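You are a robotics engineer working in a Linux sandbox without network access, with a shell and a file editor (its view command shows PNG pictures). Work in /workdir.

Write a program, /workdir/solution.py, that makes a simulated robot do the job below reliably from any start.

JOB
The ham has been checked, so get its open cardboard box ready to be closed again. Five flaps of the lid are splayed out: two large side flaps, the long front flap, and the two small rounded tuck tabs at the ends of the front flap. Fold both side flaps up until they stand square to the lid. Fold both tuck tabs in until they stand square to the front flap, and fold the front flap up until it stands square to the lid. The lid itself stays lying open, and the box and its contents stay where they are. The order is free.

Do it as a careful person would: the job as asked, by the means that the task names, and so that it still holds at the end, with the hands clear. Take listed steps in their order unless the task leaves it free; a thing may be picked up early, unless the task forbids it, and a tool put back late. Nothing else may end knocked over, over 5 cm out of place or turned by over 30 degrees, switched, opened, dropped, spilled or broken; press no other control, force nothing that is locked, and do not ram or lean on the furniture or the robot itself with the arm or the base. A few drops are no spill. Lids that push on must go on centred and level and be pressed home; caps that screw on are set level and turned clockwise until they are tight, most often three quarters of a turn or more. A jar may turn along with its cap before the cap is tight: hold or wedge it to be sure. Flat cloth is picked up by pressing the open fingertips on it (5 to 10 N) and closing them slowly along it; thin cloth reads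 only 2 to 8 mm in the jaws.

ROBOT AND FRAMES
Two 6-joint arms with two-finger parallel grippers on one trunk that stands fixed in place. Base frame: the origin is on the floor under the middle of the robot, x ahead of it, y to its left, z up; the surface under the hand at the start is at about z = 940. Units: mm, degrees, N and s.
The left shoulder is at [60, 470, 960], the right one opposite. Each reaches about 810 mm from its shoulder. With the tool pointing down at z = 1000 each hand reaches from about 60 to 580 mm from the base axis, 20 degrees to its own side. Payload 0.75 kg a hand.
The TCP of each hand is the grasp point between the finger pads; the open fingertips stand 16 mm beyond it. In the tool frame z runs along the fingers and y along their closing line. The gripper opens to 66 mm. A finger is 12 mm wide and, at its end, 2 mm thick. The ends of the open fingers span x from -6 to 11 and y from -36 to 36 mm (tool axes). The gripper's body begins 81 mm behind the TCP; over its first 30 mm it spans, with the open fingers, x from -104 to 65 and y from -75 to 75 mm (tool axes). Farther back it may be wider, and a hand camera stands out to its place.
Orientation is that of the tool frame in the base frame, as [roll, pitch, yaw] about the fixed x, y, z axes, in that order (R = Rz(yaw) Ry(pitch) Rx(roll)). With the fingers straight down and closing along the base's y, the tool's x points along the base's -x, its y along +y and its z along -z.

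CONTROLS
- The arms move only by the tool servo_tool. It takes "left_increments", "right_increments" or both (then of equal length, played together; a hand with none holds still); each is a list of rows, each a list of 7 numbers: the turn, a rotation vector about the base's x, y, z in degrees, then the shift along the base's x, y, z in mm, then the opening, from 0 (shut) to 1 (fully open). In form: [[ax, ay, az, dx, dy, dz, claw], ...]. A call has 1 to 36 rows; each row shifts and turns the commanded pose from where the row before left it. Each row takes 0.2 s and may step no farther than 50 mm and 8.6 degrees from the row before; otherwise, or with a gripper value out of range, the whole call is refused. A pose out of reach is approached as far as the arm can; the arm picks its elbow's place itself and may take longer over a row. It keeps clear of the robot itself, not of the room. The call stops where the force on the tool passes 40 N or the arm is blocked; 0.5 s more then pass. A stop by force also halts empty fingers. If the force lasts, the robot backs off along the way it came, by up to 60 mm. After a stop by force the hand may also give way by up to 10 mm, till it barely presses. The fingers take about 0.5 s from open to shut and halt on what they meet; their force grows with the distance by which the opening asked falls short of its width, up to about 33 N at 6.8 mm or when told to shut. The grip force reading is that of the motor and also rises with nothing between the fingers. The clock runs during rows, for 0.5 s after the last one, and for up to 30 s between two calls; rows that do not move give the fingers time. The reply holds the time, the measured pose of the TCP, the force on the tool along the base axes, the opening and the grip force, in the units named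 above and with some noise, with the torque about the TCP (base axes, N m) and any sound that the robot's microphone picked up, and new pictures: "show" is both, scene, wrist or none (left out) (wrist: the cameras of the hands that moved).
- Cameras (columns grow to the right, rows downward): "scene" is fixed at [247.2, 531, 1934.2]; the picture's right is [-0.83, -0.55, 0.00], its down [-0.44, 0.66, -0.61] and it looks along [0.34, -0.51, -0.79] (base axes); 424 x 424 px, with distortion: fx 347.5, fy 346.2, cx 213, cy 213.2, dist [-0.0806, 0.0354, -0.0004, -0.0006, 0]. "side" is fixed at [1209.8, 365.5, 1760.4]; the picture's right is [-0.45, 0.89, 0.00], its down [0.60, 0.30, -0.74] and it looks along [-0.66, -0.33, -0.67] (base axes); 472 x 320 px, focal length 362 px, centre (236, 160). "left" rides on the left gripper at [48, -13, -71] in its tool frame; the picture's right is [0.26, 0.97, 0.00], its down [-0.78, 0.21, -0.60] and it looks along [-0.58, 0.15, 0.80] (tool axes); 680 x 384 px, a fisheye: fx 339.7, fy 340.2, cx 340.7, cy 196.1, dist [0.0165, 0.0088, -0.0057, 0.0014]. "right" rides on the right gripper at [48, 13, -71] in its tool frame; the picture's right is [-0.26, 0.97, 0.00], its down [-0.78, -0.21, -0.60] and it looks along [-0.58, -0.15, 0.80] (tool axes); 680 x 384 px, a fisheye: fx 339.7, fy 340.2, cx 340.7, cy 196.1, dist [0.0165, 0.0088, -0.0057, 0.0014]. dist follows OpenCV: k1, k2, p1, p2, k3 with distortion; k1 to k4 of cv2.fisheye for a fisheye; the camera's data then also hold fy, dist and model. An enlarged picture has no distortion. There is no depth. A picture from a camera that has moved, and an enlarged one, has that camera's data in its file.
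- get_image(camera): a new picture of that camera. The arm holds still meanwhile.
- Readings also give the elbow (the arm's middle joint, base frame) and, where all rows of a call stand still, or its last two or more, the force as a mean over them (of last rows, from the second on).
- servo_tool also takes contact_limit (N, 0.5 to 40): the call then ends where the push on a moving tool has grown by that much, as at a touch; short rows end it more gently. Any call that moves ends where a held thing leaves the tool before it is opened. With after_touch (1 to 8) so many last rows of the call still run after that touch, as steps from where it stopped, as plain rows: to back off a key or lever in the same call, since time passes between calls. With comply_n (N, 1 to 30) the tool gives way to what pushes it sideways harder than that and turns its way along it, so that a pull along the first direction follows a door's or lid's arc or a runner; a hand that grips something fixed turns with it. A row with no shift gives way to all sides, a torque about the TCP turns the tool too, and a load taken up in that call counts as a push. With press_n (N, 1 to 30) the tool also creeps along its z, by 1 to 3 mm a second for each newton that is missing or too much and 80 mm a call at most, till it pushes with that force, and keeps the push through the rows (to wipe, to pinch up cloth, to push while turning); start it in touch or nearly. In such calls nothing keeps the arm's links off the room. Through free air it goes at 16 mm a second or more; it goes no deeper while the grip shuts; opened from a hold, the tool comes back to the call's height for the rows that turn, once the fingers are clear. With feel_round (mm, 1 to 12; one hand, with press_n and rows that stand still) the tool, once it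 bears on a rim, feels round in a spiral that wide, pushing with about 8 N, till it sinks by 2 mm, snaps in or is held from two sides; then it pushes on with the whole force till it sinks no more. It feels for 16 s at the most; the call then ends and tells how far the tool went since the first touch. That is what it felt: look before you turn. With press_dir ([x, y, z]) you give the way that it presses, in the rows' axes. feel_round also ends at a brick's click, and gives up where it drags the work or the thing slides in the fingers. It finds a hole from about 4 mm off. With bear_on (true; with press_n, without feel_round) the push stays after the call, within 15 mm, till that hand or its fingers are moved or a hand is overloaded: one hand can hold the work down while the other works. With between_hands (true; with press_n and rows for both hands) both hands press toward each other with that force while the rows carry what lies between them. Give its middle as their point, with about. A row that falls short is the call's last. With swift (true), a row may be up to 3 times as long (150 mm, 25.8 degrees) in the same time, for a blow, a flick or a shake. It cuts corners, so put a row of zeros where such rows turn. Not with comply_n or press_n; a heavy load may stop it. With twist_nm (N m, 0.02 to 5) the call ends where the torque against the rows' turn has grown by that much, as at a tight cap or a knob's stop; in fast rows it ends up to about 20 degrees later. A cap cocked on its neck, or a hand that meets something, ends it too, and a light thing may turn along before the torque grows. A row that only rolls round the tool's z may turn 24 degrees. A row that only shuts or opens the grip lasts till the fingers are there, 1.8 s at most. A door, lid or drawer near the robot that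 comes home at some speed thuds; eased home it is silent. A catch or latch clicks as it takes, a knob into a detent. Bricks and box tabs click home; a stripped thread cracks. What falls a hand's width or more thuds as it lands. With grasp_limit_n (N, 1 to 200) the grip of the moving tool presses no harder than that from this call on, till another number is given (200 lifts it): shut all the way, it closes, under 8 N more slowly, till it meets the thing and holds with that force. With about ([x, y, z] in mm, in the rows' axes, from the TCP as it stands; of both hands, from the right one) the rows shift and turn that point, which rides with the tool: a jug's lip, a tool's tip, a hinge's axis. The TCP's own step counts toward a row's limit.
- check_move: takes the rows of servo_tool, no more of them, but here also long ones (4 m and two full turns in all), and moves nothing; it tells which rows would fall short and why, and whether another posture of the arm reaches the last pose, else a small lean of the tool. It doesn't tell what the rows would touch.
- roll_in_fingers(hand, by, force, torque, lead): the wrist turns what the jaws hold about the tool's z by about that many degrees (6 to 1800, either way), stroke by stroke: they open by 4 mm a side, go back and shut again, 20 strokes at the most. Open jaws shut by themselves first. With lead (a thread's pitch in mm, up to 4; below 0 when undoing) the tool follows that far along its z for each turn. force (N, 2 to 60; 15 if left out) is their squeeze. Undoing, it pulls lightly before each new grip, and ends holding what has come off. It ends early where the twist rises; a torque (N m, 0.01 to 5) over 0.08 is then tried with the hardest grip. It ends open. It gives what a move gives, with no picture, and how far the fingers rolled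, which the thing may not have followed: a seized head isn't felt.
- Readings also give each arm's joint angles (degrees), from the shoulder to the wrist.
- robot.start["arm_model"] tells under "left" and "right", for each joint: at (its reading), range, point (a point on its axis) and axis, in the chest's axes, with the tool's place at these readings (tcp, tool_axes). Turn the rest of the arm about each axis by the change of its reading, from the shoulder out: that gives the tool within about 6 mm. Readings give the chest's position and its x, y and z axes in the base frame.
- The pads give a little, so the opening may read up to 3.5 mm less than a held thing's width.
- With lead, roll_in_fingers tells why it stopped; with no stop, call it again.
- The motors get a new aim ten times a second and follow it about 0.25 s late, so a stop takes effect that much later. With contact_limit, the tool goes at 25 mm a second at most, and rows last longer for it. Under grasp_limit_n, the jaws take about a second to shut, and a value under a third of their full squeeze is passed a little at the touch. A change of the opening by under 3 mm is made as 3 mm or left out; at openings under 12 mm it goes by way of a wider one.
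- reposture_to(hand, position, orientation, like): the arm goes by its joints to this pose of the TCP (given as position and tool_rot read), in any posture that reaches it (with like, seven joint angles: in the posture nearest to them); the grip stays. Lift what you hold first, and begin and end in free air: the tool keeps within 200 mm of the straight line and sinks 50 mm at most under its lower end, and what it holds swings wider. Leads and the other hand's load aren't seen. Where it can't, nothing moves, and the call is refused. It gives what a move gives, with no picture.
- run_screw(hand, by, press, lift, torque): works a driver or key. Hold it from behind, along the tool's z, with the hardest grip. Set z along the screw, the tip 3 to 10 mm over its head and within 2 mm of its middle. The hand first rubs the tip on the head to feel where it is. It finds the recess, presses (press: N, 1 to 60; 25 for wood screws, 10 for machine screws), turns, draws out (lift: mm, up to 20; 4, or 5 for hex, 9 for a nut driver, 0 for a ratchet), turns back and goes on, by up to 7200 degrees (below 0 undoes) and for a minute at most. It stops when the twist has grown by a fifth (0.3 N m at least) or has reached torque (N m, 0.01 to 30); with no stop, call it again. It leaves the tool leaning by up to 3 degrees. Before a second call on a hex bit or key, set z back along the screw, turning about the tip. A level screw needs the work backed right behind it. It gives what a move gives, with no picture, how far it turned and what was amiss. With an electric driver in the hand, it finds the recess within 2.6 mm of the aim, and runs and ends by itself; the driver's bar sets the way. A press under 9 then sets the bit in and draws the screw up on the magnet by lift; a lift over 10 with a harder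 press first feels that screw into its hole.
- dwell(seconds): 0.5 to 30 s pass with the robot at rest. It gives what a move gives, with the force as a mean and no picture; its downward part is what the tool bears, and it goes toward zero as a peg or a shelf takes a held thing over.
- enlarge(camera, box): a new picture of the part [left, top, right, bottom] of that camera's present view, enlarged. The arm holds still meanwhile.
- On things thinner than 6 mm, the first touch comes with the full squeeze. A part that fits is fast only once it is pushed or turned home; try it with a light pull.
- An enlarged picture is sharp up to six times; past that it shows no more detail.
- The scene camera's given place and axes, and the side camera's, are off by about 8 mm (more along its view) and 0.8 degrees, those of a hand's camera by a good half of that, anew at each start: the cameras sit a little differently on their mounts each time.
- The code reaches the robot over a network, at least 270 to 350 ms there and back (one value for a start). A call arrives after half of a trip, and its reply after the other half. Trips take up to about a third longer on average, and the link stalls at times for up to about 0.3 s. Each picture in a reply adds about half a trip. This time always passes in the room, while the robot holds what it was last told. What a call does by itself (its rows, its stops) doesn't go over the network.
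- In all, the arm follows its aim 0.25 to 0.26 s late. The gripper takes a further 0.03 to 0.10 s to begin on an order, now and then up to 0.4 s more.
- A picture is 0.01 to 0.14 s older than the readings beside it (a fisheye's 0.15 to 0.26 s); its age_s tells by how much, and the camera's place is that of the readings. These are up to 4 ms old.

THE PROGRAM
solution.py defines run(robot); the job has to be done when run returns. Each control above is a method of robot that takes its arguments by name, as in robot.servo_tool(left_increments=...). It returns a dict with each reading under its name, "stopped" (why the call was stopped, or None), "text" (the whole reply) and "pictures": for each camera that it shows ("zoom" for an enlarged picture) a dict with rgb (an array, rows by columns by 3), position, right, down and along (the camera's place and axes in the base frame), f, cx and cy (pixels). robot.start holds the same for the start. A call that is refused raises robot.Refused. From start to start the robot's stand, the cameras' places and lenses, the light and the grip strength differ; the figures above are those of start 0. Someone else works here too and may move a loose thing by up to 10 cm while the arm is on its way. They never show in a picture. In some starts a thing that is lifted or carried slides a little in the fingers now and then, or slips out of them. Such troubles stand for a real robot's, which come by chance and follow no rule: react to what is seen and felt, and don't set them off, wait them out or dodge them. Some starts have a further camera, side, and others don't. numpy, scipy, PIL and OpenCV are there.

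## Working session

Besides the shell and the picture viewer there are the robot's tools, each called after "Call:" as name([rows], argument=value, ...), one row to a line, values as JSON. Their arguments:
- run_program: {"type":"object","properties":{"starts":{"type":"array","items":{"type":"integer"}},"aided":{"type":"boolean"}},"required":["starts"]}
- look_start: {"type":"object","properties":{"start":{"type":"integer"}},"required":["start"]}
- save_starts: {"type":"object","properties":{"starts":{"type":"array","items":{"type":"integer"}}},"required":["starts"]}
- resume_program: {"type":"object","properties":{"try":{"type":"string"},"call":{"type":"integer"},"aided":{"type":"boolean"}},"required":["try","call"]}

Start 0 reads:
time: 0.0
left_position: [300.4, 469.5, 1157.6]
left_tool_rot: [179.9, -0.4, -180.0]
left_contact_force: [0.3, 0.6, 0.7]
left_ft_torque: [-0.02, 0.03, 0.03]
left_finger_gap: 65.9
left_gripper_force: 0.1
left_joint angles: [0.2, -19.3, 0.0, 90.9, -0.1, 108.9, 0.1]
left_elbow: [17.1, 470.2, 1263.1]
right_position: [300.8, -470.0, 1158.2]
right_tool_rot: [179.9, -0.3, 179.8]
right_contact_force: [0.2, 0.1, -0.3]
right_ft_torque: [0.01, 0.04, 0.04]
right_finger_gap: 65.9
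right_gripper_force: 0.2
right_joint angles: [-0.1, -19.2, 0.0, 90.7, 0.1, 108.8, 0.2]
right_elbow: [17.0, -470.0, 1262.9]
chest position: [-0.0, 0.0, 959.9]
chest axes: [[1.0, 0.0, 0.0], [0.0, 1.0, 0.0], [0.0, 0.0, 1.0]]
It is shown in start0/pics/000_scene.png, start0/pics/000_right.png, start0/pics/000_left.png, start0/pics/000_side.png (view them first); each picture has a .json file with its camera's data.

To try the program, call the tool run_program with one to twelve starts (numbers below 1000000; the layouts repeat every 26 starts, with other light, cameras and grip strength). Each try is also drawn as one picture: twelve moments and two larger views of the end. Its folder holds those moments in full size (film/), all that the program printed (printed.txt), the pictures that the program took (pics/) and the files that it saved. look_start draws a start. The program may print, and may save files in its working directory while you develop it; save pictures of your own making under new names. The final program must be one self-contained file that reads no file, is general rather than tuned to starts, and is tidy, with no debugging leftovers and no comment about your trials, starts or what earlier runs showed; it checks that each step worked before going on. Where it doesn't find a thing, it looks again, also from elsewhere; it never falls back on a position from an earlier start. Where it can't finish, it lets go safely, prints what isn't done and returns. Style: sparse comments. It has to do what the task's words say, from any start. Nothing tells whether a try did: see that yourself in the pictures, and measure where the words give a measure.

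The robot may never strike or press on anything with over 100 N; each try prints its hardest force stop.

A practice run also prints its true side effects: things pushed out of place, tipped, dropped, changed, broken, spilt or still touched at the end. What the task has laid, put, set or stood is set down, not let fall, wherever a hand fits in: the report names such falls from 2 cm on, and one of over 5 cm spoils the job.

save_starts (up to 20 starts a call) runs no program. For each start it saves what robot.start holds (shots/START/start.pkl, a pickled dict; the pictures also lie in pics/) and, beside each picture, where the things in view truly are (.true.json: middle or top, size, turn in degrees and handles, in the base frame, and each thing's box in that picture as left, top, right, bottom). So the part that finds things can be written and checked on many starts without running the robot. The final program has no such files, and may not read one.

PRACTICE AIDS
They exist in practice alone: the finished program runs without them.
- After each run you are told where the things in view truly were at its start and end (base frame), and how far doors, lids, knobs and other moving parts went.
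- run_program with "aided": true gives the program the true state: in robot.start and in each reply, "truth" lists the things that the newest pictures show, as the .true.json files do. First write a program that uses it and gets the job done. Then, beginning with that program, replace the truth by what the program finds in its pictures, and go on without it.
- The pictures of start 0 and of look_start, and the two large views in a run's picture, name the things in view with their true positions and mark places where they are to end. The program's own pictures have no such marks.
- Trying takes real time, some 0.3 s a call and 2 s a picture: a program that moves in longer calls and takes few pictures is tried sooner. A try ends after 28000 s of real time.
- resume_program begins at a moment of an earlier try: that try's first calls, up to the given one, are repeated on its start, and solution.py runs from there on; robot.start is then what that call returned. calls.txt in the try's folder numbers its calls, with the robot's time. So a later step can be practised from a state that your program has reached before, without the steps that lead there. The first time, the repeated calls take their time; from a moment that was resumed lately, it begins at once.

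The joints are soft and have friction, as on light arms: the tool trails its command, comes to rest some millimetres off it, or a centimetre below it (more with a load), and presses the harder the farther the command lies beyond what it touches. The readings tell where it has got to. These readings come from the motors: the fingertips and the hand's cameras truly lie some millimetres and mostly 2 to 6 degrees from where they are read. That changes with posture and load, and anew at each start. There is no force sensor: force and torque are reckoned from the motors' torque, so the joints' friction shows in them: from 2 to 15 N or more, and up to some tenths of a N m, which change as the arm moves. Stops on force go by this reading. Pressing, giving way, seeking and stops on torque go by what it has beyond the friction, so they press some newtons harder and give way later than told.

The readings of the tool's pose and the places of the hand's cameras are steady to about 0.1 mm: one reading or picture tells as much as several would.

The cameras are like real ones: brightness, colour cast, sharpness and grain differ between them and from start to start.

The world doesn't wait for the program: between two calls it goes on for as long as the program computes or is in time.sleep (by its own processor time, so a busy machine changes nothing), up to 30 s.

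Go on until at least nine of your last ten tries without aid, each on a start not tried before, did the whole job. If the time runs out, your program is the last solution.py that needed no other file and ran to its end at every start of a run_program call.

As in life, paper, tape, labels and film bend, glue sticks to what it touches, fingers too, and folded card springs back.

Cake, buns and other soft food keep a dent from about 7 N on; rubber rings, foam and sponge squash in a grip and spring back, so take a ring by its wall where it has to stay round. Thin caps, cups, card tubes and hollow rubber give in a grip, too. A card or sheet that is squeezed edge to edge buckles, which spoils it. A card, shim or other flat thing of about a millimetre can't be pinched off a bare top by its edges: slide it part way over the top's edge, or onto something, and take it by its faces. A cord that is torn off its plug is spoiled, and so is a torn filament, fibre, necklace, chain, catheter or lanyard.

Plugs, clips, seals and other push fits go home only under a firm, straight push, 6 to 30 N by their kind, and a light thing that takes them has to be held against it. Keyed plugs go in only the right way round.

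```bash
cd /workdir; ls -laR . | head -50; cat start0/pics/*.json; nproc; free -g; python3 -c "import cv2, scipy, numpy; print(cv2.__version__, scipy.__version__, numpy.__version__)"; pip list 2>/dev/null
```

```text
.:
total 16
drwxr-xr-x  4 agent agent 4096 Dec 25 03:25 .
drwxr-xr-x 22 root  root  4096 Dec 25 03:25 ..
drwxr-xr-x  2 agent agent 4096 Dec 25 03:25 pics
drwxr-xr-x  3 agent agent 4096 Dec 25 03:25 start0

./pics:
total 8
drwxr-xr-x 2 agent agent 4096 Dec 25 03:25 .
drwxr-xr-x 4 agent agent 4096 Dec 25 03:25 ..

./start0:
total 12
drwxr-xr-x 3 agent agent 4096 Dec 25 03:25 .
drwxr-xr-x 4 agent agent 4096 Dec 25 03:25 ..
drwxr-xr-x 2 agent agent 4096 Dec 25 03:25 pics

./start0/pics:
total 1224
drwxr-xr-x 2 agent agent   4096 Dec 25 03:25 .
drwxr-xr-x 3 agent agent   4096 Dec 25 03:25 ..
-rw-r--r-- 1 agent agent    272 Jan  1  1970 000_left.json
-rw-r--r-- 1 agent agent 313701 Jan  1  1970 000_left.png
-rw-r--r-- 1 agent agent    273 Jan  1  1970 000_right.json
-rw-r--r-- 1 agent agent 382793 Jan  1  1970 000_right.png
-rw-r--r-- 1 agent agent    277 Jan  1  1970 000_scene.json
-rw-r--r-- 1 agent agent 297439 Jan  1  1970 000_scene.png
-rw-r--r-- 1 agent agent    196 Jan  1  1970 000_side.json
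-rw-r--r-- 1 agent agent 226759 Jan  1  1970 000_side.png
{"position": [253.7, 455.1, 1229.1], "right": [-0.2557, 0.9668, 0.0025], "down": [0.7807, 0.2049, 0.5904], "along": [0.5702, 0.1529, -0.8071], "f": 339.7, "cx": 340.7, "cy": 196.1, "fy": 340.2, "dist": [0.0165, 0.0088, -0.0057, 0.0014], "model": "fisheye", "age_s": 0.191}{"position": [253.0, -457.2, 1229.7], "right": [0.2613, 0.9652, -0.0009], "down": [0.7777, -0.21, 0.5925], "along": [0.5717, -0.1556, -0.8056], "f": 339.7, "cx": 340.7, "cy": 196.1, "fy": 340.2, "dist": [0.0165, 0.0088, -0.0057, 0.0014], "model": "fisheye", "age_s": 0.239}{"position": [247.2, 531.0, 1934.2], "right": [-0.8347, -0.5508, 0.0], "down": [-0.4354, 0.6598, -0.6124], "along": [0.3373, -0.5111, -0.7906], "f": 347.5, "cx": 213.0, "cy": 213.2, "fy": 346.2, "dist": [-0.0806, 0.0354, -0.0004, -0.0006, 0], "model": "radial", "age_s": 0.098}{"position": [1209.8, 365.5, 1760.4], "right": [-0.4516, 0.8922, 0.0], "down": [0.5997, 0.3035, -0.7405], "along": [-0.6607, -0.3344, -0.6721], "f": 362.3, "cx": 236.0, "cy": 160.0, "age_s": 0.05}2
               total        used        free      shared  buff/cache   available
Mem:               3           0           3           0           0           3
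Swap:              0           0           0
4.12.0 1.16.1 2.3.5
```

View /workdir/start0/pics/000_scene.png

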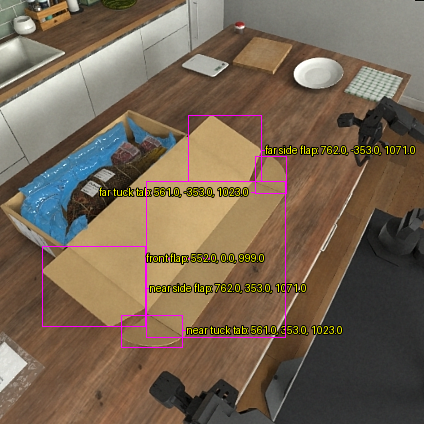

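View /workdir/start0/pics/000_side.png

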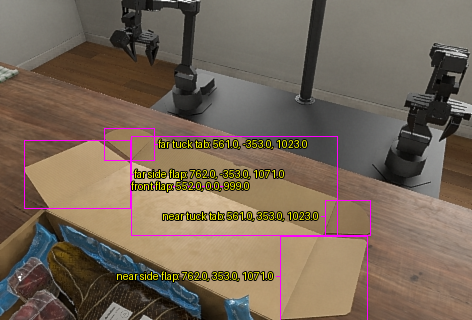

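View /workdir/start0/pics/000_left.png

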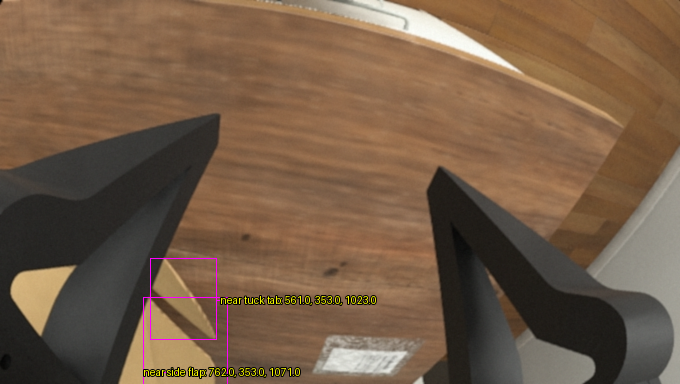

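View /workdir/start0/pics/000_right.png

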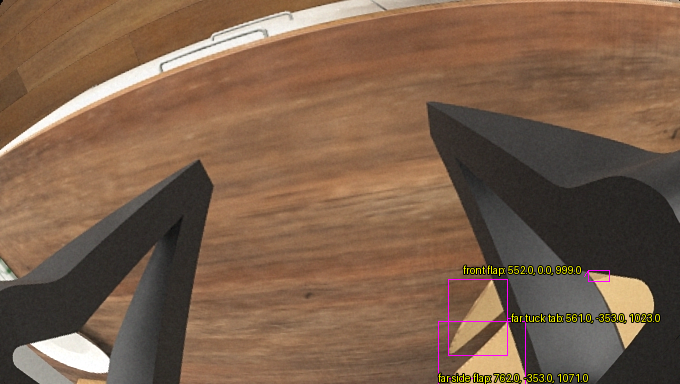

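Call:
save_starts(starts=[0,1,2,3,4,5,6,7,8,9,10,11,12,13,14,15,16,17,18,19])

```text
shots/0: start.pkl, pics/000_scene.true.json, pics/000_right.true.json, pics/000_left.true.json, pics/000_side.true.json
shots/1: start.pkl, pics/000_scene.true.json, pics/000_right.true.json, pics/000_left.true.json, pics/000_side.true.json
shots/2: start.pkl, pics/000_scene.true.json, pics/000_right.true.json, pics/000_left.true.json, pics/000_side.true.json
shots/3: start.pkl, pics/000_scene.true.json, pics/000_right.true.json, pics/000_left.true.json, pics/000_side.true.json
shots/4: start.pkl, pics/000_scene.true.json, pics/000_right.true.json, pics/000_left.true.json, pics/000_side.true.json
shots/5: start.pkl, pics/000_scene.true.json, pics/000_right.true.json, pics/000_left.true.json, pics/000_side.true.json
shots/6: start.pkl, pics/000_scene.true.json, pics/000_right.true.json, pics/000_left.true.json, pics/000_side.true.json
shots/7: start.pkl, pics/000_scene.true.json, pics/000_right.true.json, pics/000_left.true.json, pics/000_side.true.json
shots/8: start.pkl, pics/000_scene.true.json, pics/000_right.true.json, pics/000_left.true.json, pics/000_side.true.json
shots/9: start.pkl, pics/000_scene.true.json, pics/000_right.true.json, pics/000_left.true.json, pics/000_side.true.json
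shots/10: start.pkl, pics/000_scene.true.json, pics/000_right.true.json, pics/000_left.true.json, pics/000_side.true.json
shots/11: start.pkl, pics/000_scene.true.json, pics/000_right.true.json, pics/000_left.true.json, pics/000_side.true.json
shots/12: start.pkl, pics/000_scene.true.json, pics/000_right.true.json, pics/000_left.true.json, pics/000_side.true.json
shots/13: start.pkl, pics/000_scene.true.json, pics/000_right.true.json, pics/000_left.true.json, pics/000_side.true.json
shots/14: start.pkl, pics/000_scene.true.json, pics/000_right.true.json, pics/000_left.true.json, pics/000_side.true.json
shots/15: start.pkl, pics/000_scene.true.json, pics/000_right.true.json, pics/000_left.true.json, pics/000_side.true.json
shots/16: start.pkl, pics/000_scene.true.json, pics/000_right.true.json, pics/000_left.true.json, pics/000_side.true.json
shots/17: start.pkl, pics/000_scene.true.json, pics/000_right.true.json, pics/000_left.true.json, pics/000_side.true.json
shots/18: start.pkl, pics/000_scene.true.json, pics/000_right.true.json, pics/000_left.true.json, pics/000_side.true.json
shots/19: start.pkl, pics/000_scene.true.json, pics/000_right.true.json, pics/000_left.true.json, pics/000_side.true.json
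```

Call:
look_start(start=1)

```text
time: 0.0
left_position: [300.2, 469.7, 1158.5]
left_tool_rot: [-180.0, -0.3, -179.9]
left_contact_force: [0.6, -0.4, -0.2]
left_ft_torque: [0.01, -0.05, -0.01]
left_finger_gap: 66.1
left_gripper_force: 0.1
left_joint angles: [0.0, -19.3, 0.0, 90.8, 0.0, 108.9, 0.1]
left_elbow: [16.8, 470.0, 1262.8]
right_position: [300.5, -469.9, 1157.9]
right_tool_rot: [179.9, -0.4, -179.9]
right_contact_force: [0.2, -0.8, 0.4]
right_ft_torque: [0.0, 0.02, 0.02]
right_finger_gap: 66.1
right_gripper_force: 0.0
right_joint angles: [0.0, -19.2, 0.0, 90.8, 0.1, 108.9, -0.1]
right_elbow: [17.0, -470.0, 1263.1]
chest position: [0.1, 0.0, 960.0]
chest axes: [[1.0, 0.0, 0.0], [0.0, 1.0, 0.0], [0.0, 0.0, 1.0]]
pictures: runs/002_start1/pics/000_scene.png, runs/002_start1/pics/000_right.png, runs/002_start1/pics/000_left.png, runs/002_start1/pics/000_side.png
```

Call:
save_starts(starts=[20,21,22,23,24,25,26,27,28,29,30,31,32,33,34,35,36,37,38,39])

```text
shots/20: start.pkl, pics/000_scene.true.json, pics/000_right.true.json, pics/000_left.true.json, pics/000_side.true.json
shots/21: start.pkl, pics/000_scene.true.json, pics/000_right.true.json, pics/000_left.true.json, pics/000_side.true.json
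shots/22: start.pkl, pics/000_scene.true.json, pics/000_right.true.json, pics/000_left.true.json, pics/000_side.true.json
shots/23: start.pkl, pics/000_scene.true.json, pics/000_right.true.json, pics/000_left.true.json, pics/000_side.true.json
shots/24: start.pkl, pics/000_scene.true.json, pics/000_right.true.json, pics/000_left.true.json, pics/000_side.true.json
shots/25: start.pkl, pics/000_scene.true.json, pics/000_right.true.json, pics/000_left.true.json, pics/000_side.true.json
shots/26: start.pkl, pics/000_scene.true.json, pics/000_right.true.json, pics/000_left.true.json, pics/000_side.true.json
shots/27: start.pkl, pics/000_scene.true.json, pics/000_right.true.json, pics/000_left.true.json, pics/000_side.true.json
shots/28: start.pkl, pics/000_scene.true.json, pics/000_right.true.json, pics/000_left.true.json, pics/000_side.true.json
shots/29: start.pkl, pics/000_scene.true.json, pics/000_right.true.json, pics/000_left.true.json, pics/000_side.true.json
shots/30: start.pkl, pics/000_scene.true.json, pics/000_right.true.json, pics/000_left.true.json, pics/000_side.true.json
shots/31: start.pkl, pics/000_scene.true.json, pics/000_right.true.json, pics/000_left.true.json, pics/000_side.true.json
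shots/32: start.pkl, pics/000_scene.true.json, pics/000_right.true.json, pics/000_left.true.json, pics/000_side.true.json
shots/33: start.pkl, pics/000_scene.true.json, pics/000_right.true.json, pics/000_left.true.json, pics/000_side.true.json
shots/34: start.pkl, pics/000_scene.true.json, pics/000_right.true.json, pics/000_left.true.json, pics/000_side.true.json
shots/35: start.pkl, pics/000_scene.true.json, pics/000_right.true.json, pics/000_left.true.json, pics/000_side.true.json
shots/36: start.pkl, pics/000_scene.true.json, pics/000_right.true.json, pics/000_left.true.json, pics/000_side.true.json
shots/37: start.pkl, pics/000_scene.true.json, pics/000_right.true.json, pics/000_left.true.json, pics/000_side.true.json
shots/38: start.pkl, pics/000_scene.true.json, pics/000_right.true.json, pics/000_left.true.json, pics/000_side.true.json
shots/39: start.pkl, pics/000_scene.true.json, pics/000_right.true.json, pics/000_left.true.json, pics/000_side.true.json
```

```bash
cd /workdir; ls shots/0 shots/0/pics; cat shots/0/pics/000_scene.true.json; echo; cat shots/0/pics/000_side.true.json; echo; python3 -c "
import pickle
d=pickle.load(open('shots/0/start.pkl','rb'))
for k,v in d.items():
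    if k=='pictures':
        for c,p in v.items(): print(c,{a:(b if a!='rgb' else b.shape) for a,b in p.items()})
    else: print(k,repr(v))
"
```

```text
shots/0:
pics
start.pkl

shots/0/pics:
000_left.json
000_left.png
000_left.true.json
000_right.json
000_right.png
000_right.true.json
000_scene.json
000_scene.png
000_scene.true.json
000_side.json
000_side.png
000_side.true.json
{"time_s": 0.0, "things": [{"name": "near side flap", "centre": [762.0, 353.0, 1071.0], "moves": "turns", "axis": [-0.96, 0.0, -0.29], "pivot": [916.0, 299.0, 1085.0], "now": 60.1, "shut_open": [0.0, 80.0], "box": [42, 246, 145, 326]}, {"name": "far side flap", "centre": [762.0, -353.0, 1071.0], "moves": "turns", "axis": [0.96, 0.0, 0.29], "pivot": [916.0, -299.0, 1085.0], "now": 60.1, "shut_open": [0.0, 80.0], "box": [188, 115, 261, 181]}, {"name": "near tuck tab", "centre": [561.0, 353.0, 1023.0], "moves": "turns", "axis": [-1.0, 0.0, 0.07], "pivot": [617.0, 311.0, 995.0], "now": 60.0, "shut_open": [0.0, 80.0], "box": [121, 315, 182, 347]}, {"name": "far tuck tab", "centre": [561.0, -353.0, 1023.0], "moves": "turns", "axis": [1.0, 0.0, -0.07], "pivot": [617.0, -310.0, 995.0], "now": 60.0, "shut_open": [0.0, 80.0], "box": [255, 156, 286, 193]}, {"name": "front flap", "centre": [552.0, 0.0, 999.0], "handles": [[499.0, 60.0, 1003.0]], "moves": "turns", "axis": [0.0, 1.0, 0.0], "pivot": [617.0, -1818.0, 995.0], "now": 20.8, "shut_open": [90.0, 21.0], "box": [146, 181, 285, 337]}]}
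{"time_s": 0.0, "things": [{"name": "near side flap", "centre": [762.0, 353.0, 1071.0], "moves": "turns", "axis": [-0.96, 0.0, -0.29], "pivot": [916.0, 299.0, 1085.0], "now": 60.1, "shut_open": [0.0, 80.0], "box": [280, 236, 367, 320]}, {"name": "far side flap", "centre": [762.0, -353.0, 1071.0], "moves": "turns", "axis": [0.96, 0.0, 0.29], "pivot": [916.0, -299.0, 1085.0], "now": 60.1, "shut_open": [0.0, 80.0], "box": [24, 140, 130, 208]}, {"name": "near tuck tab", "centre": [561.0, 353.0, 1023.0], "moves": "turns", "axis": [-1.0, 0.0, 0.07], "pivot": [617.0, 311.0, 995.0], "now": 60.0, "shut_open": [0.0, 80.0], "box": [325, 200, 370, 235]}, {"name": "far tuck tab", "centre": [561.0, -353.0, 1023.0], "moves": "turns", "axis": [1.0, 0.0, -0.07], "pivot": [617.0, -310.0, 995.0], "now": 60.0, "shut_open": [0.0, 80.0], "box": [104, 128, 154, 160]}, {"name": "front flap", "centre": [552.0, 0.0, 999.0], "handles": [[499.0, 60.0, 1003.0]], "moves": "turns", "axis": [0.0, 1.0, 0.0], "pivot": [617.0, -1818.0, 995.0], "now": 20.8, "shut_open": [90.0, 21.0], "box": [131, 136, 337, 235]}]}
stopped None
text 'time: 0.0\nleft_position: [300.4, 469.5, 1157.6]\nleft_tool_rot: [179.9, -0.4, -180.0]\nleft_contact_force: [0.3, 0.6, 0.7]\nleft_ft_torque: [-0.02, 0.03, 0.03]\nleft_finger_gap: 65.9\nleft_gripper_force: 0.1\nleft_joint angles: [0.2, -19.3, 0.0, 90.9, -0.1, 108.9, 0.1]\nleft_elbow: [17.1, 470.2, 1263.1]\nright_position: [300.8, -470.0, 1158.2]\nright_tool_rot: [179.9, -0.3, 179.8]\nright_contact_force: [0.2, 0.1, -0.3]\nright_ft_torque: [0.01, 0.04, 0.04]\nright_finger_gap: 65.9\nright_gripper_force: 0.2\nright_joint angles: [-0.1, -19.2, 0.0, 90.7, 0.1, 108.8, 0.2]\nright_elbow: [17.0, -470.0, 1262.9]\nchest position: [-0.0, 0.0, 959.9]\nchest axes: [[1.0, 0.0, 0.0], [0.0, 1.0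, 0.0], [0.0, 0.0, 1.0]]'
time 0.0
left_position [300.4, 469.5, 1157.6]
left_tool_rot [179.9, -0.4, -180.0]
left_contact_force [0.3, 0.6, 0.7]
left_ft_torque [-0.02, 0.03, 0.03]
left_finger_gap 65.9
left_gripper_force 0.1
left_joint angles [0.2, -19.3, 0.0, 90.9, -0.1, 108.9, 0.1]
left_elbow [17.1, 470.2, 1263.1]
right_position [300.8, -470.0, 1158.2]
right_tool_rot [179.9, -0.3, 179.8]
right_contact_force [0.2, 0.1, -0.3]
right_ft_torque [0.01, 0.04, 0.04]
right_finger_gap 65.9
right_gripper_force 0.2
right_joint angles [-0.1, -19.2, 0.0, 90.7, 0.1, 108.8, 0.2]
right_elbow [17.0, -470.0, 1262.9]
chest position [-0.0, 0.0, 959.9]
chest axes [[1.0, 0.0, 0.0], [0.0, 1.0, 0.0], [0.0, 0.0, 1.0]]
scene {'position': array([ 247.2,  531. , 1934.2]), 'right': array([-0.8347, -0.5508,  0.    ]), 'down': array([-0.4354,  0.6598, -0.6124]), 'along': array([ 0.3373, -0.5111, -0.7906]), 'f': 347.5, 'cx': 213.0, 'cy': 213.2, 'fy': 346.2, 'dist': array([-0.0806,  0.0354, -0.0004, -0.0006,  0.    ]), 'model': 'radial', 'age_s': 0.098, 'rgb': (424, 424, 3)}
right {'position': array([ 253. , -457.2, 1229.7]), 'right': array([ 2.613e-01,  9.652e-01, -9.000e-04]), 'down': array([ 0.7777, -0.21  ,  0.5925]), 'along': array([ 0.5717, -0.1556, -0.8056]), 'f': 339.7, 'cx': 340.7, 'cy': 196.1, 'fy': 340.2, 'dist': array([ 0.0165,  0.0088, -0.0057,  0.0014]), 'model': 'fisheye', 'age_s': 0.239, 'rgb': (384, 680, 3)}
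left {'position': array([ 253.7,  455.1, 1229.1]), 'right': array([-0.2557,  0.9668,  0.0025]), 'down': array([0.7807, 0.2049, 0.5904]), 'along': array([ 0.5702,  0.1529, -0.8071]), 'f': 339.7, 'cx': 340.7, 'cy': 196.1, 'fy': 340.2, 'dist': array([ 0.0165,  0.0088, -0.0057,  0.0014]), 'model': 'fisheye', 'age_s': 0.191, 'rgb': (384, 680, 3)}
side {'position': array([1209.8,  365.5, 1760.4]), 'right': array([-0.4516,  0.8922,  0.    ]), 'down': array([ 0.5997,  0.3035, -0.7405]), 'along': array([-0.6607, -0.3344, -0.6721]), 'f': 362.3, 'cx': 236.0, 'cy': 160.0, 'age_s': 0.05, 'rgb': (320, 472, 3)}
arm_model {'left': {'at': [0.15, -19.29, 0.0, 90.92, -0.07, 108.86, 0.13], 'range': [[-175.0, 175.0], [-104.0, 70.0], [0.0, 0.0], [2.0, 178.0], [-175.0, 175.0], [-105.0, 126.0], [-175.0, 175.0]], 'point': [[60.0, 470.0, -48.1], [60.0, 470.0, 0.0], [60.0, 470.0, 0.0], [17.1, 470.1, 302.8], [206.9, 469.6, 365.9], [301.8, 469.3, 397.4], [300.9, 469.5, 292.6]], 'axis': [[0.0, 0.0, -1.0], [0.0027, 1.0, 0.0], [0.0, 0.0, 0.0], [0.0027, 1.0, 0.0], [-0.949, 0.0026, -0.3151], [0.0023, 1.0, 0.0012], [0.0086, -0.0013, 1.0]], 'slides': [False, False, False, False, False, False, False], 'tcp': [300.2, 469.6, 197.6], 'tool_axes': [[-1.0, -0.0007, 0.0078], [-0.0007, 1.0, 0.0013], [-0.0078, 0.0013, -1.0]]}, 'right': {'at': [-0.07, -19.22, 0.0, 90.72, 0.09, 108.84, 0.16], 'range': [[-175.0, 175.0], [-104.0, 70.0], [0.0, 0.0], [2.0, 178.0], [-175.0, 175.0], [-105.0, 126.0], [-175.0, 175.0]], 'point': [[60.0, -470.0, -48.0], [60.0, -470.0, 0.0], [60.0, -470.0, 0.0], [17.5, -469.9, 302.9], [207.1, -470.2, 366.3], [302.0, -470.3, 398.1], [301.4, -470.1, 293.3]], 'axis': [[0.0, 0.0, 1.0], [0.0012, 1.0, 0.0], [0.0, 0.0, 0.0], [0.0012, 1.0, 0.0], [0.9483, -0.0011, 0.3173], [0.0007, 1.0, 0.0016], [-0.0059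, 0.0016, -1.0]], 'slides': [False, False, False, False, False, False, False], 'tcp': [300.9, -470.0, 198.3], 'tool_axes': [[-1.0, 0.0042, 0.0052], [0.0042, 1.0, 0.0015], [-0.0052, 0.0016, -1.0]]}}
```

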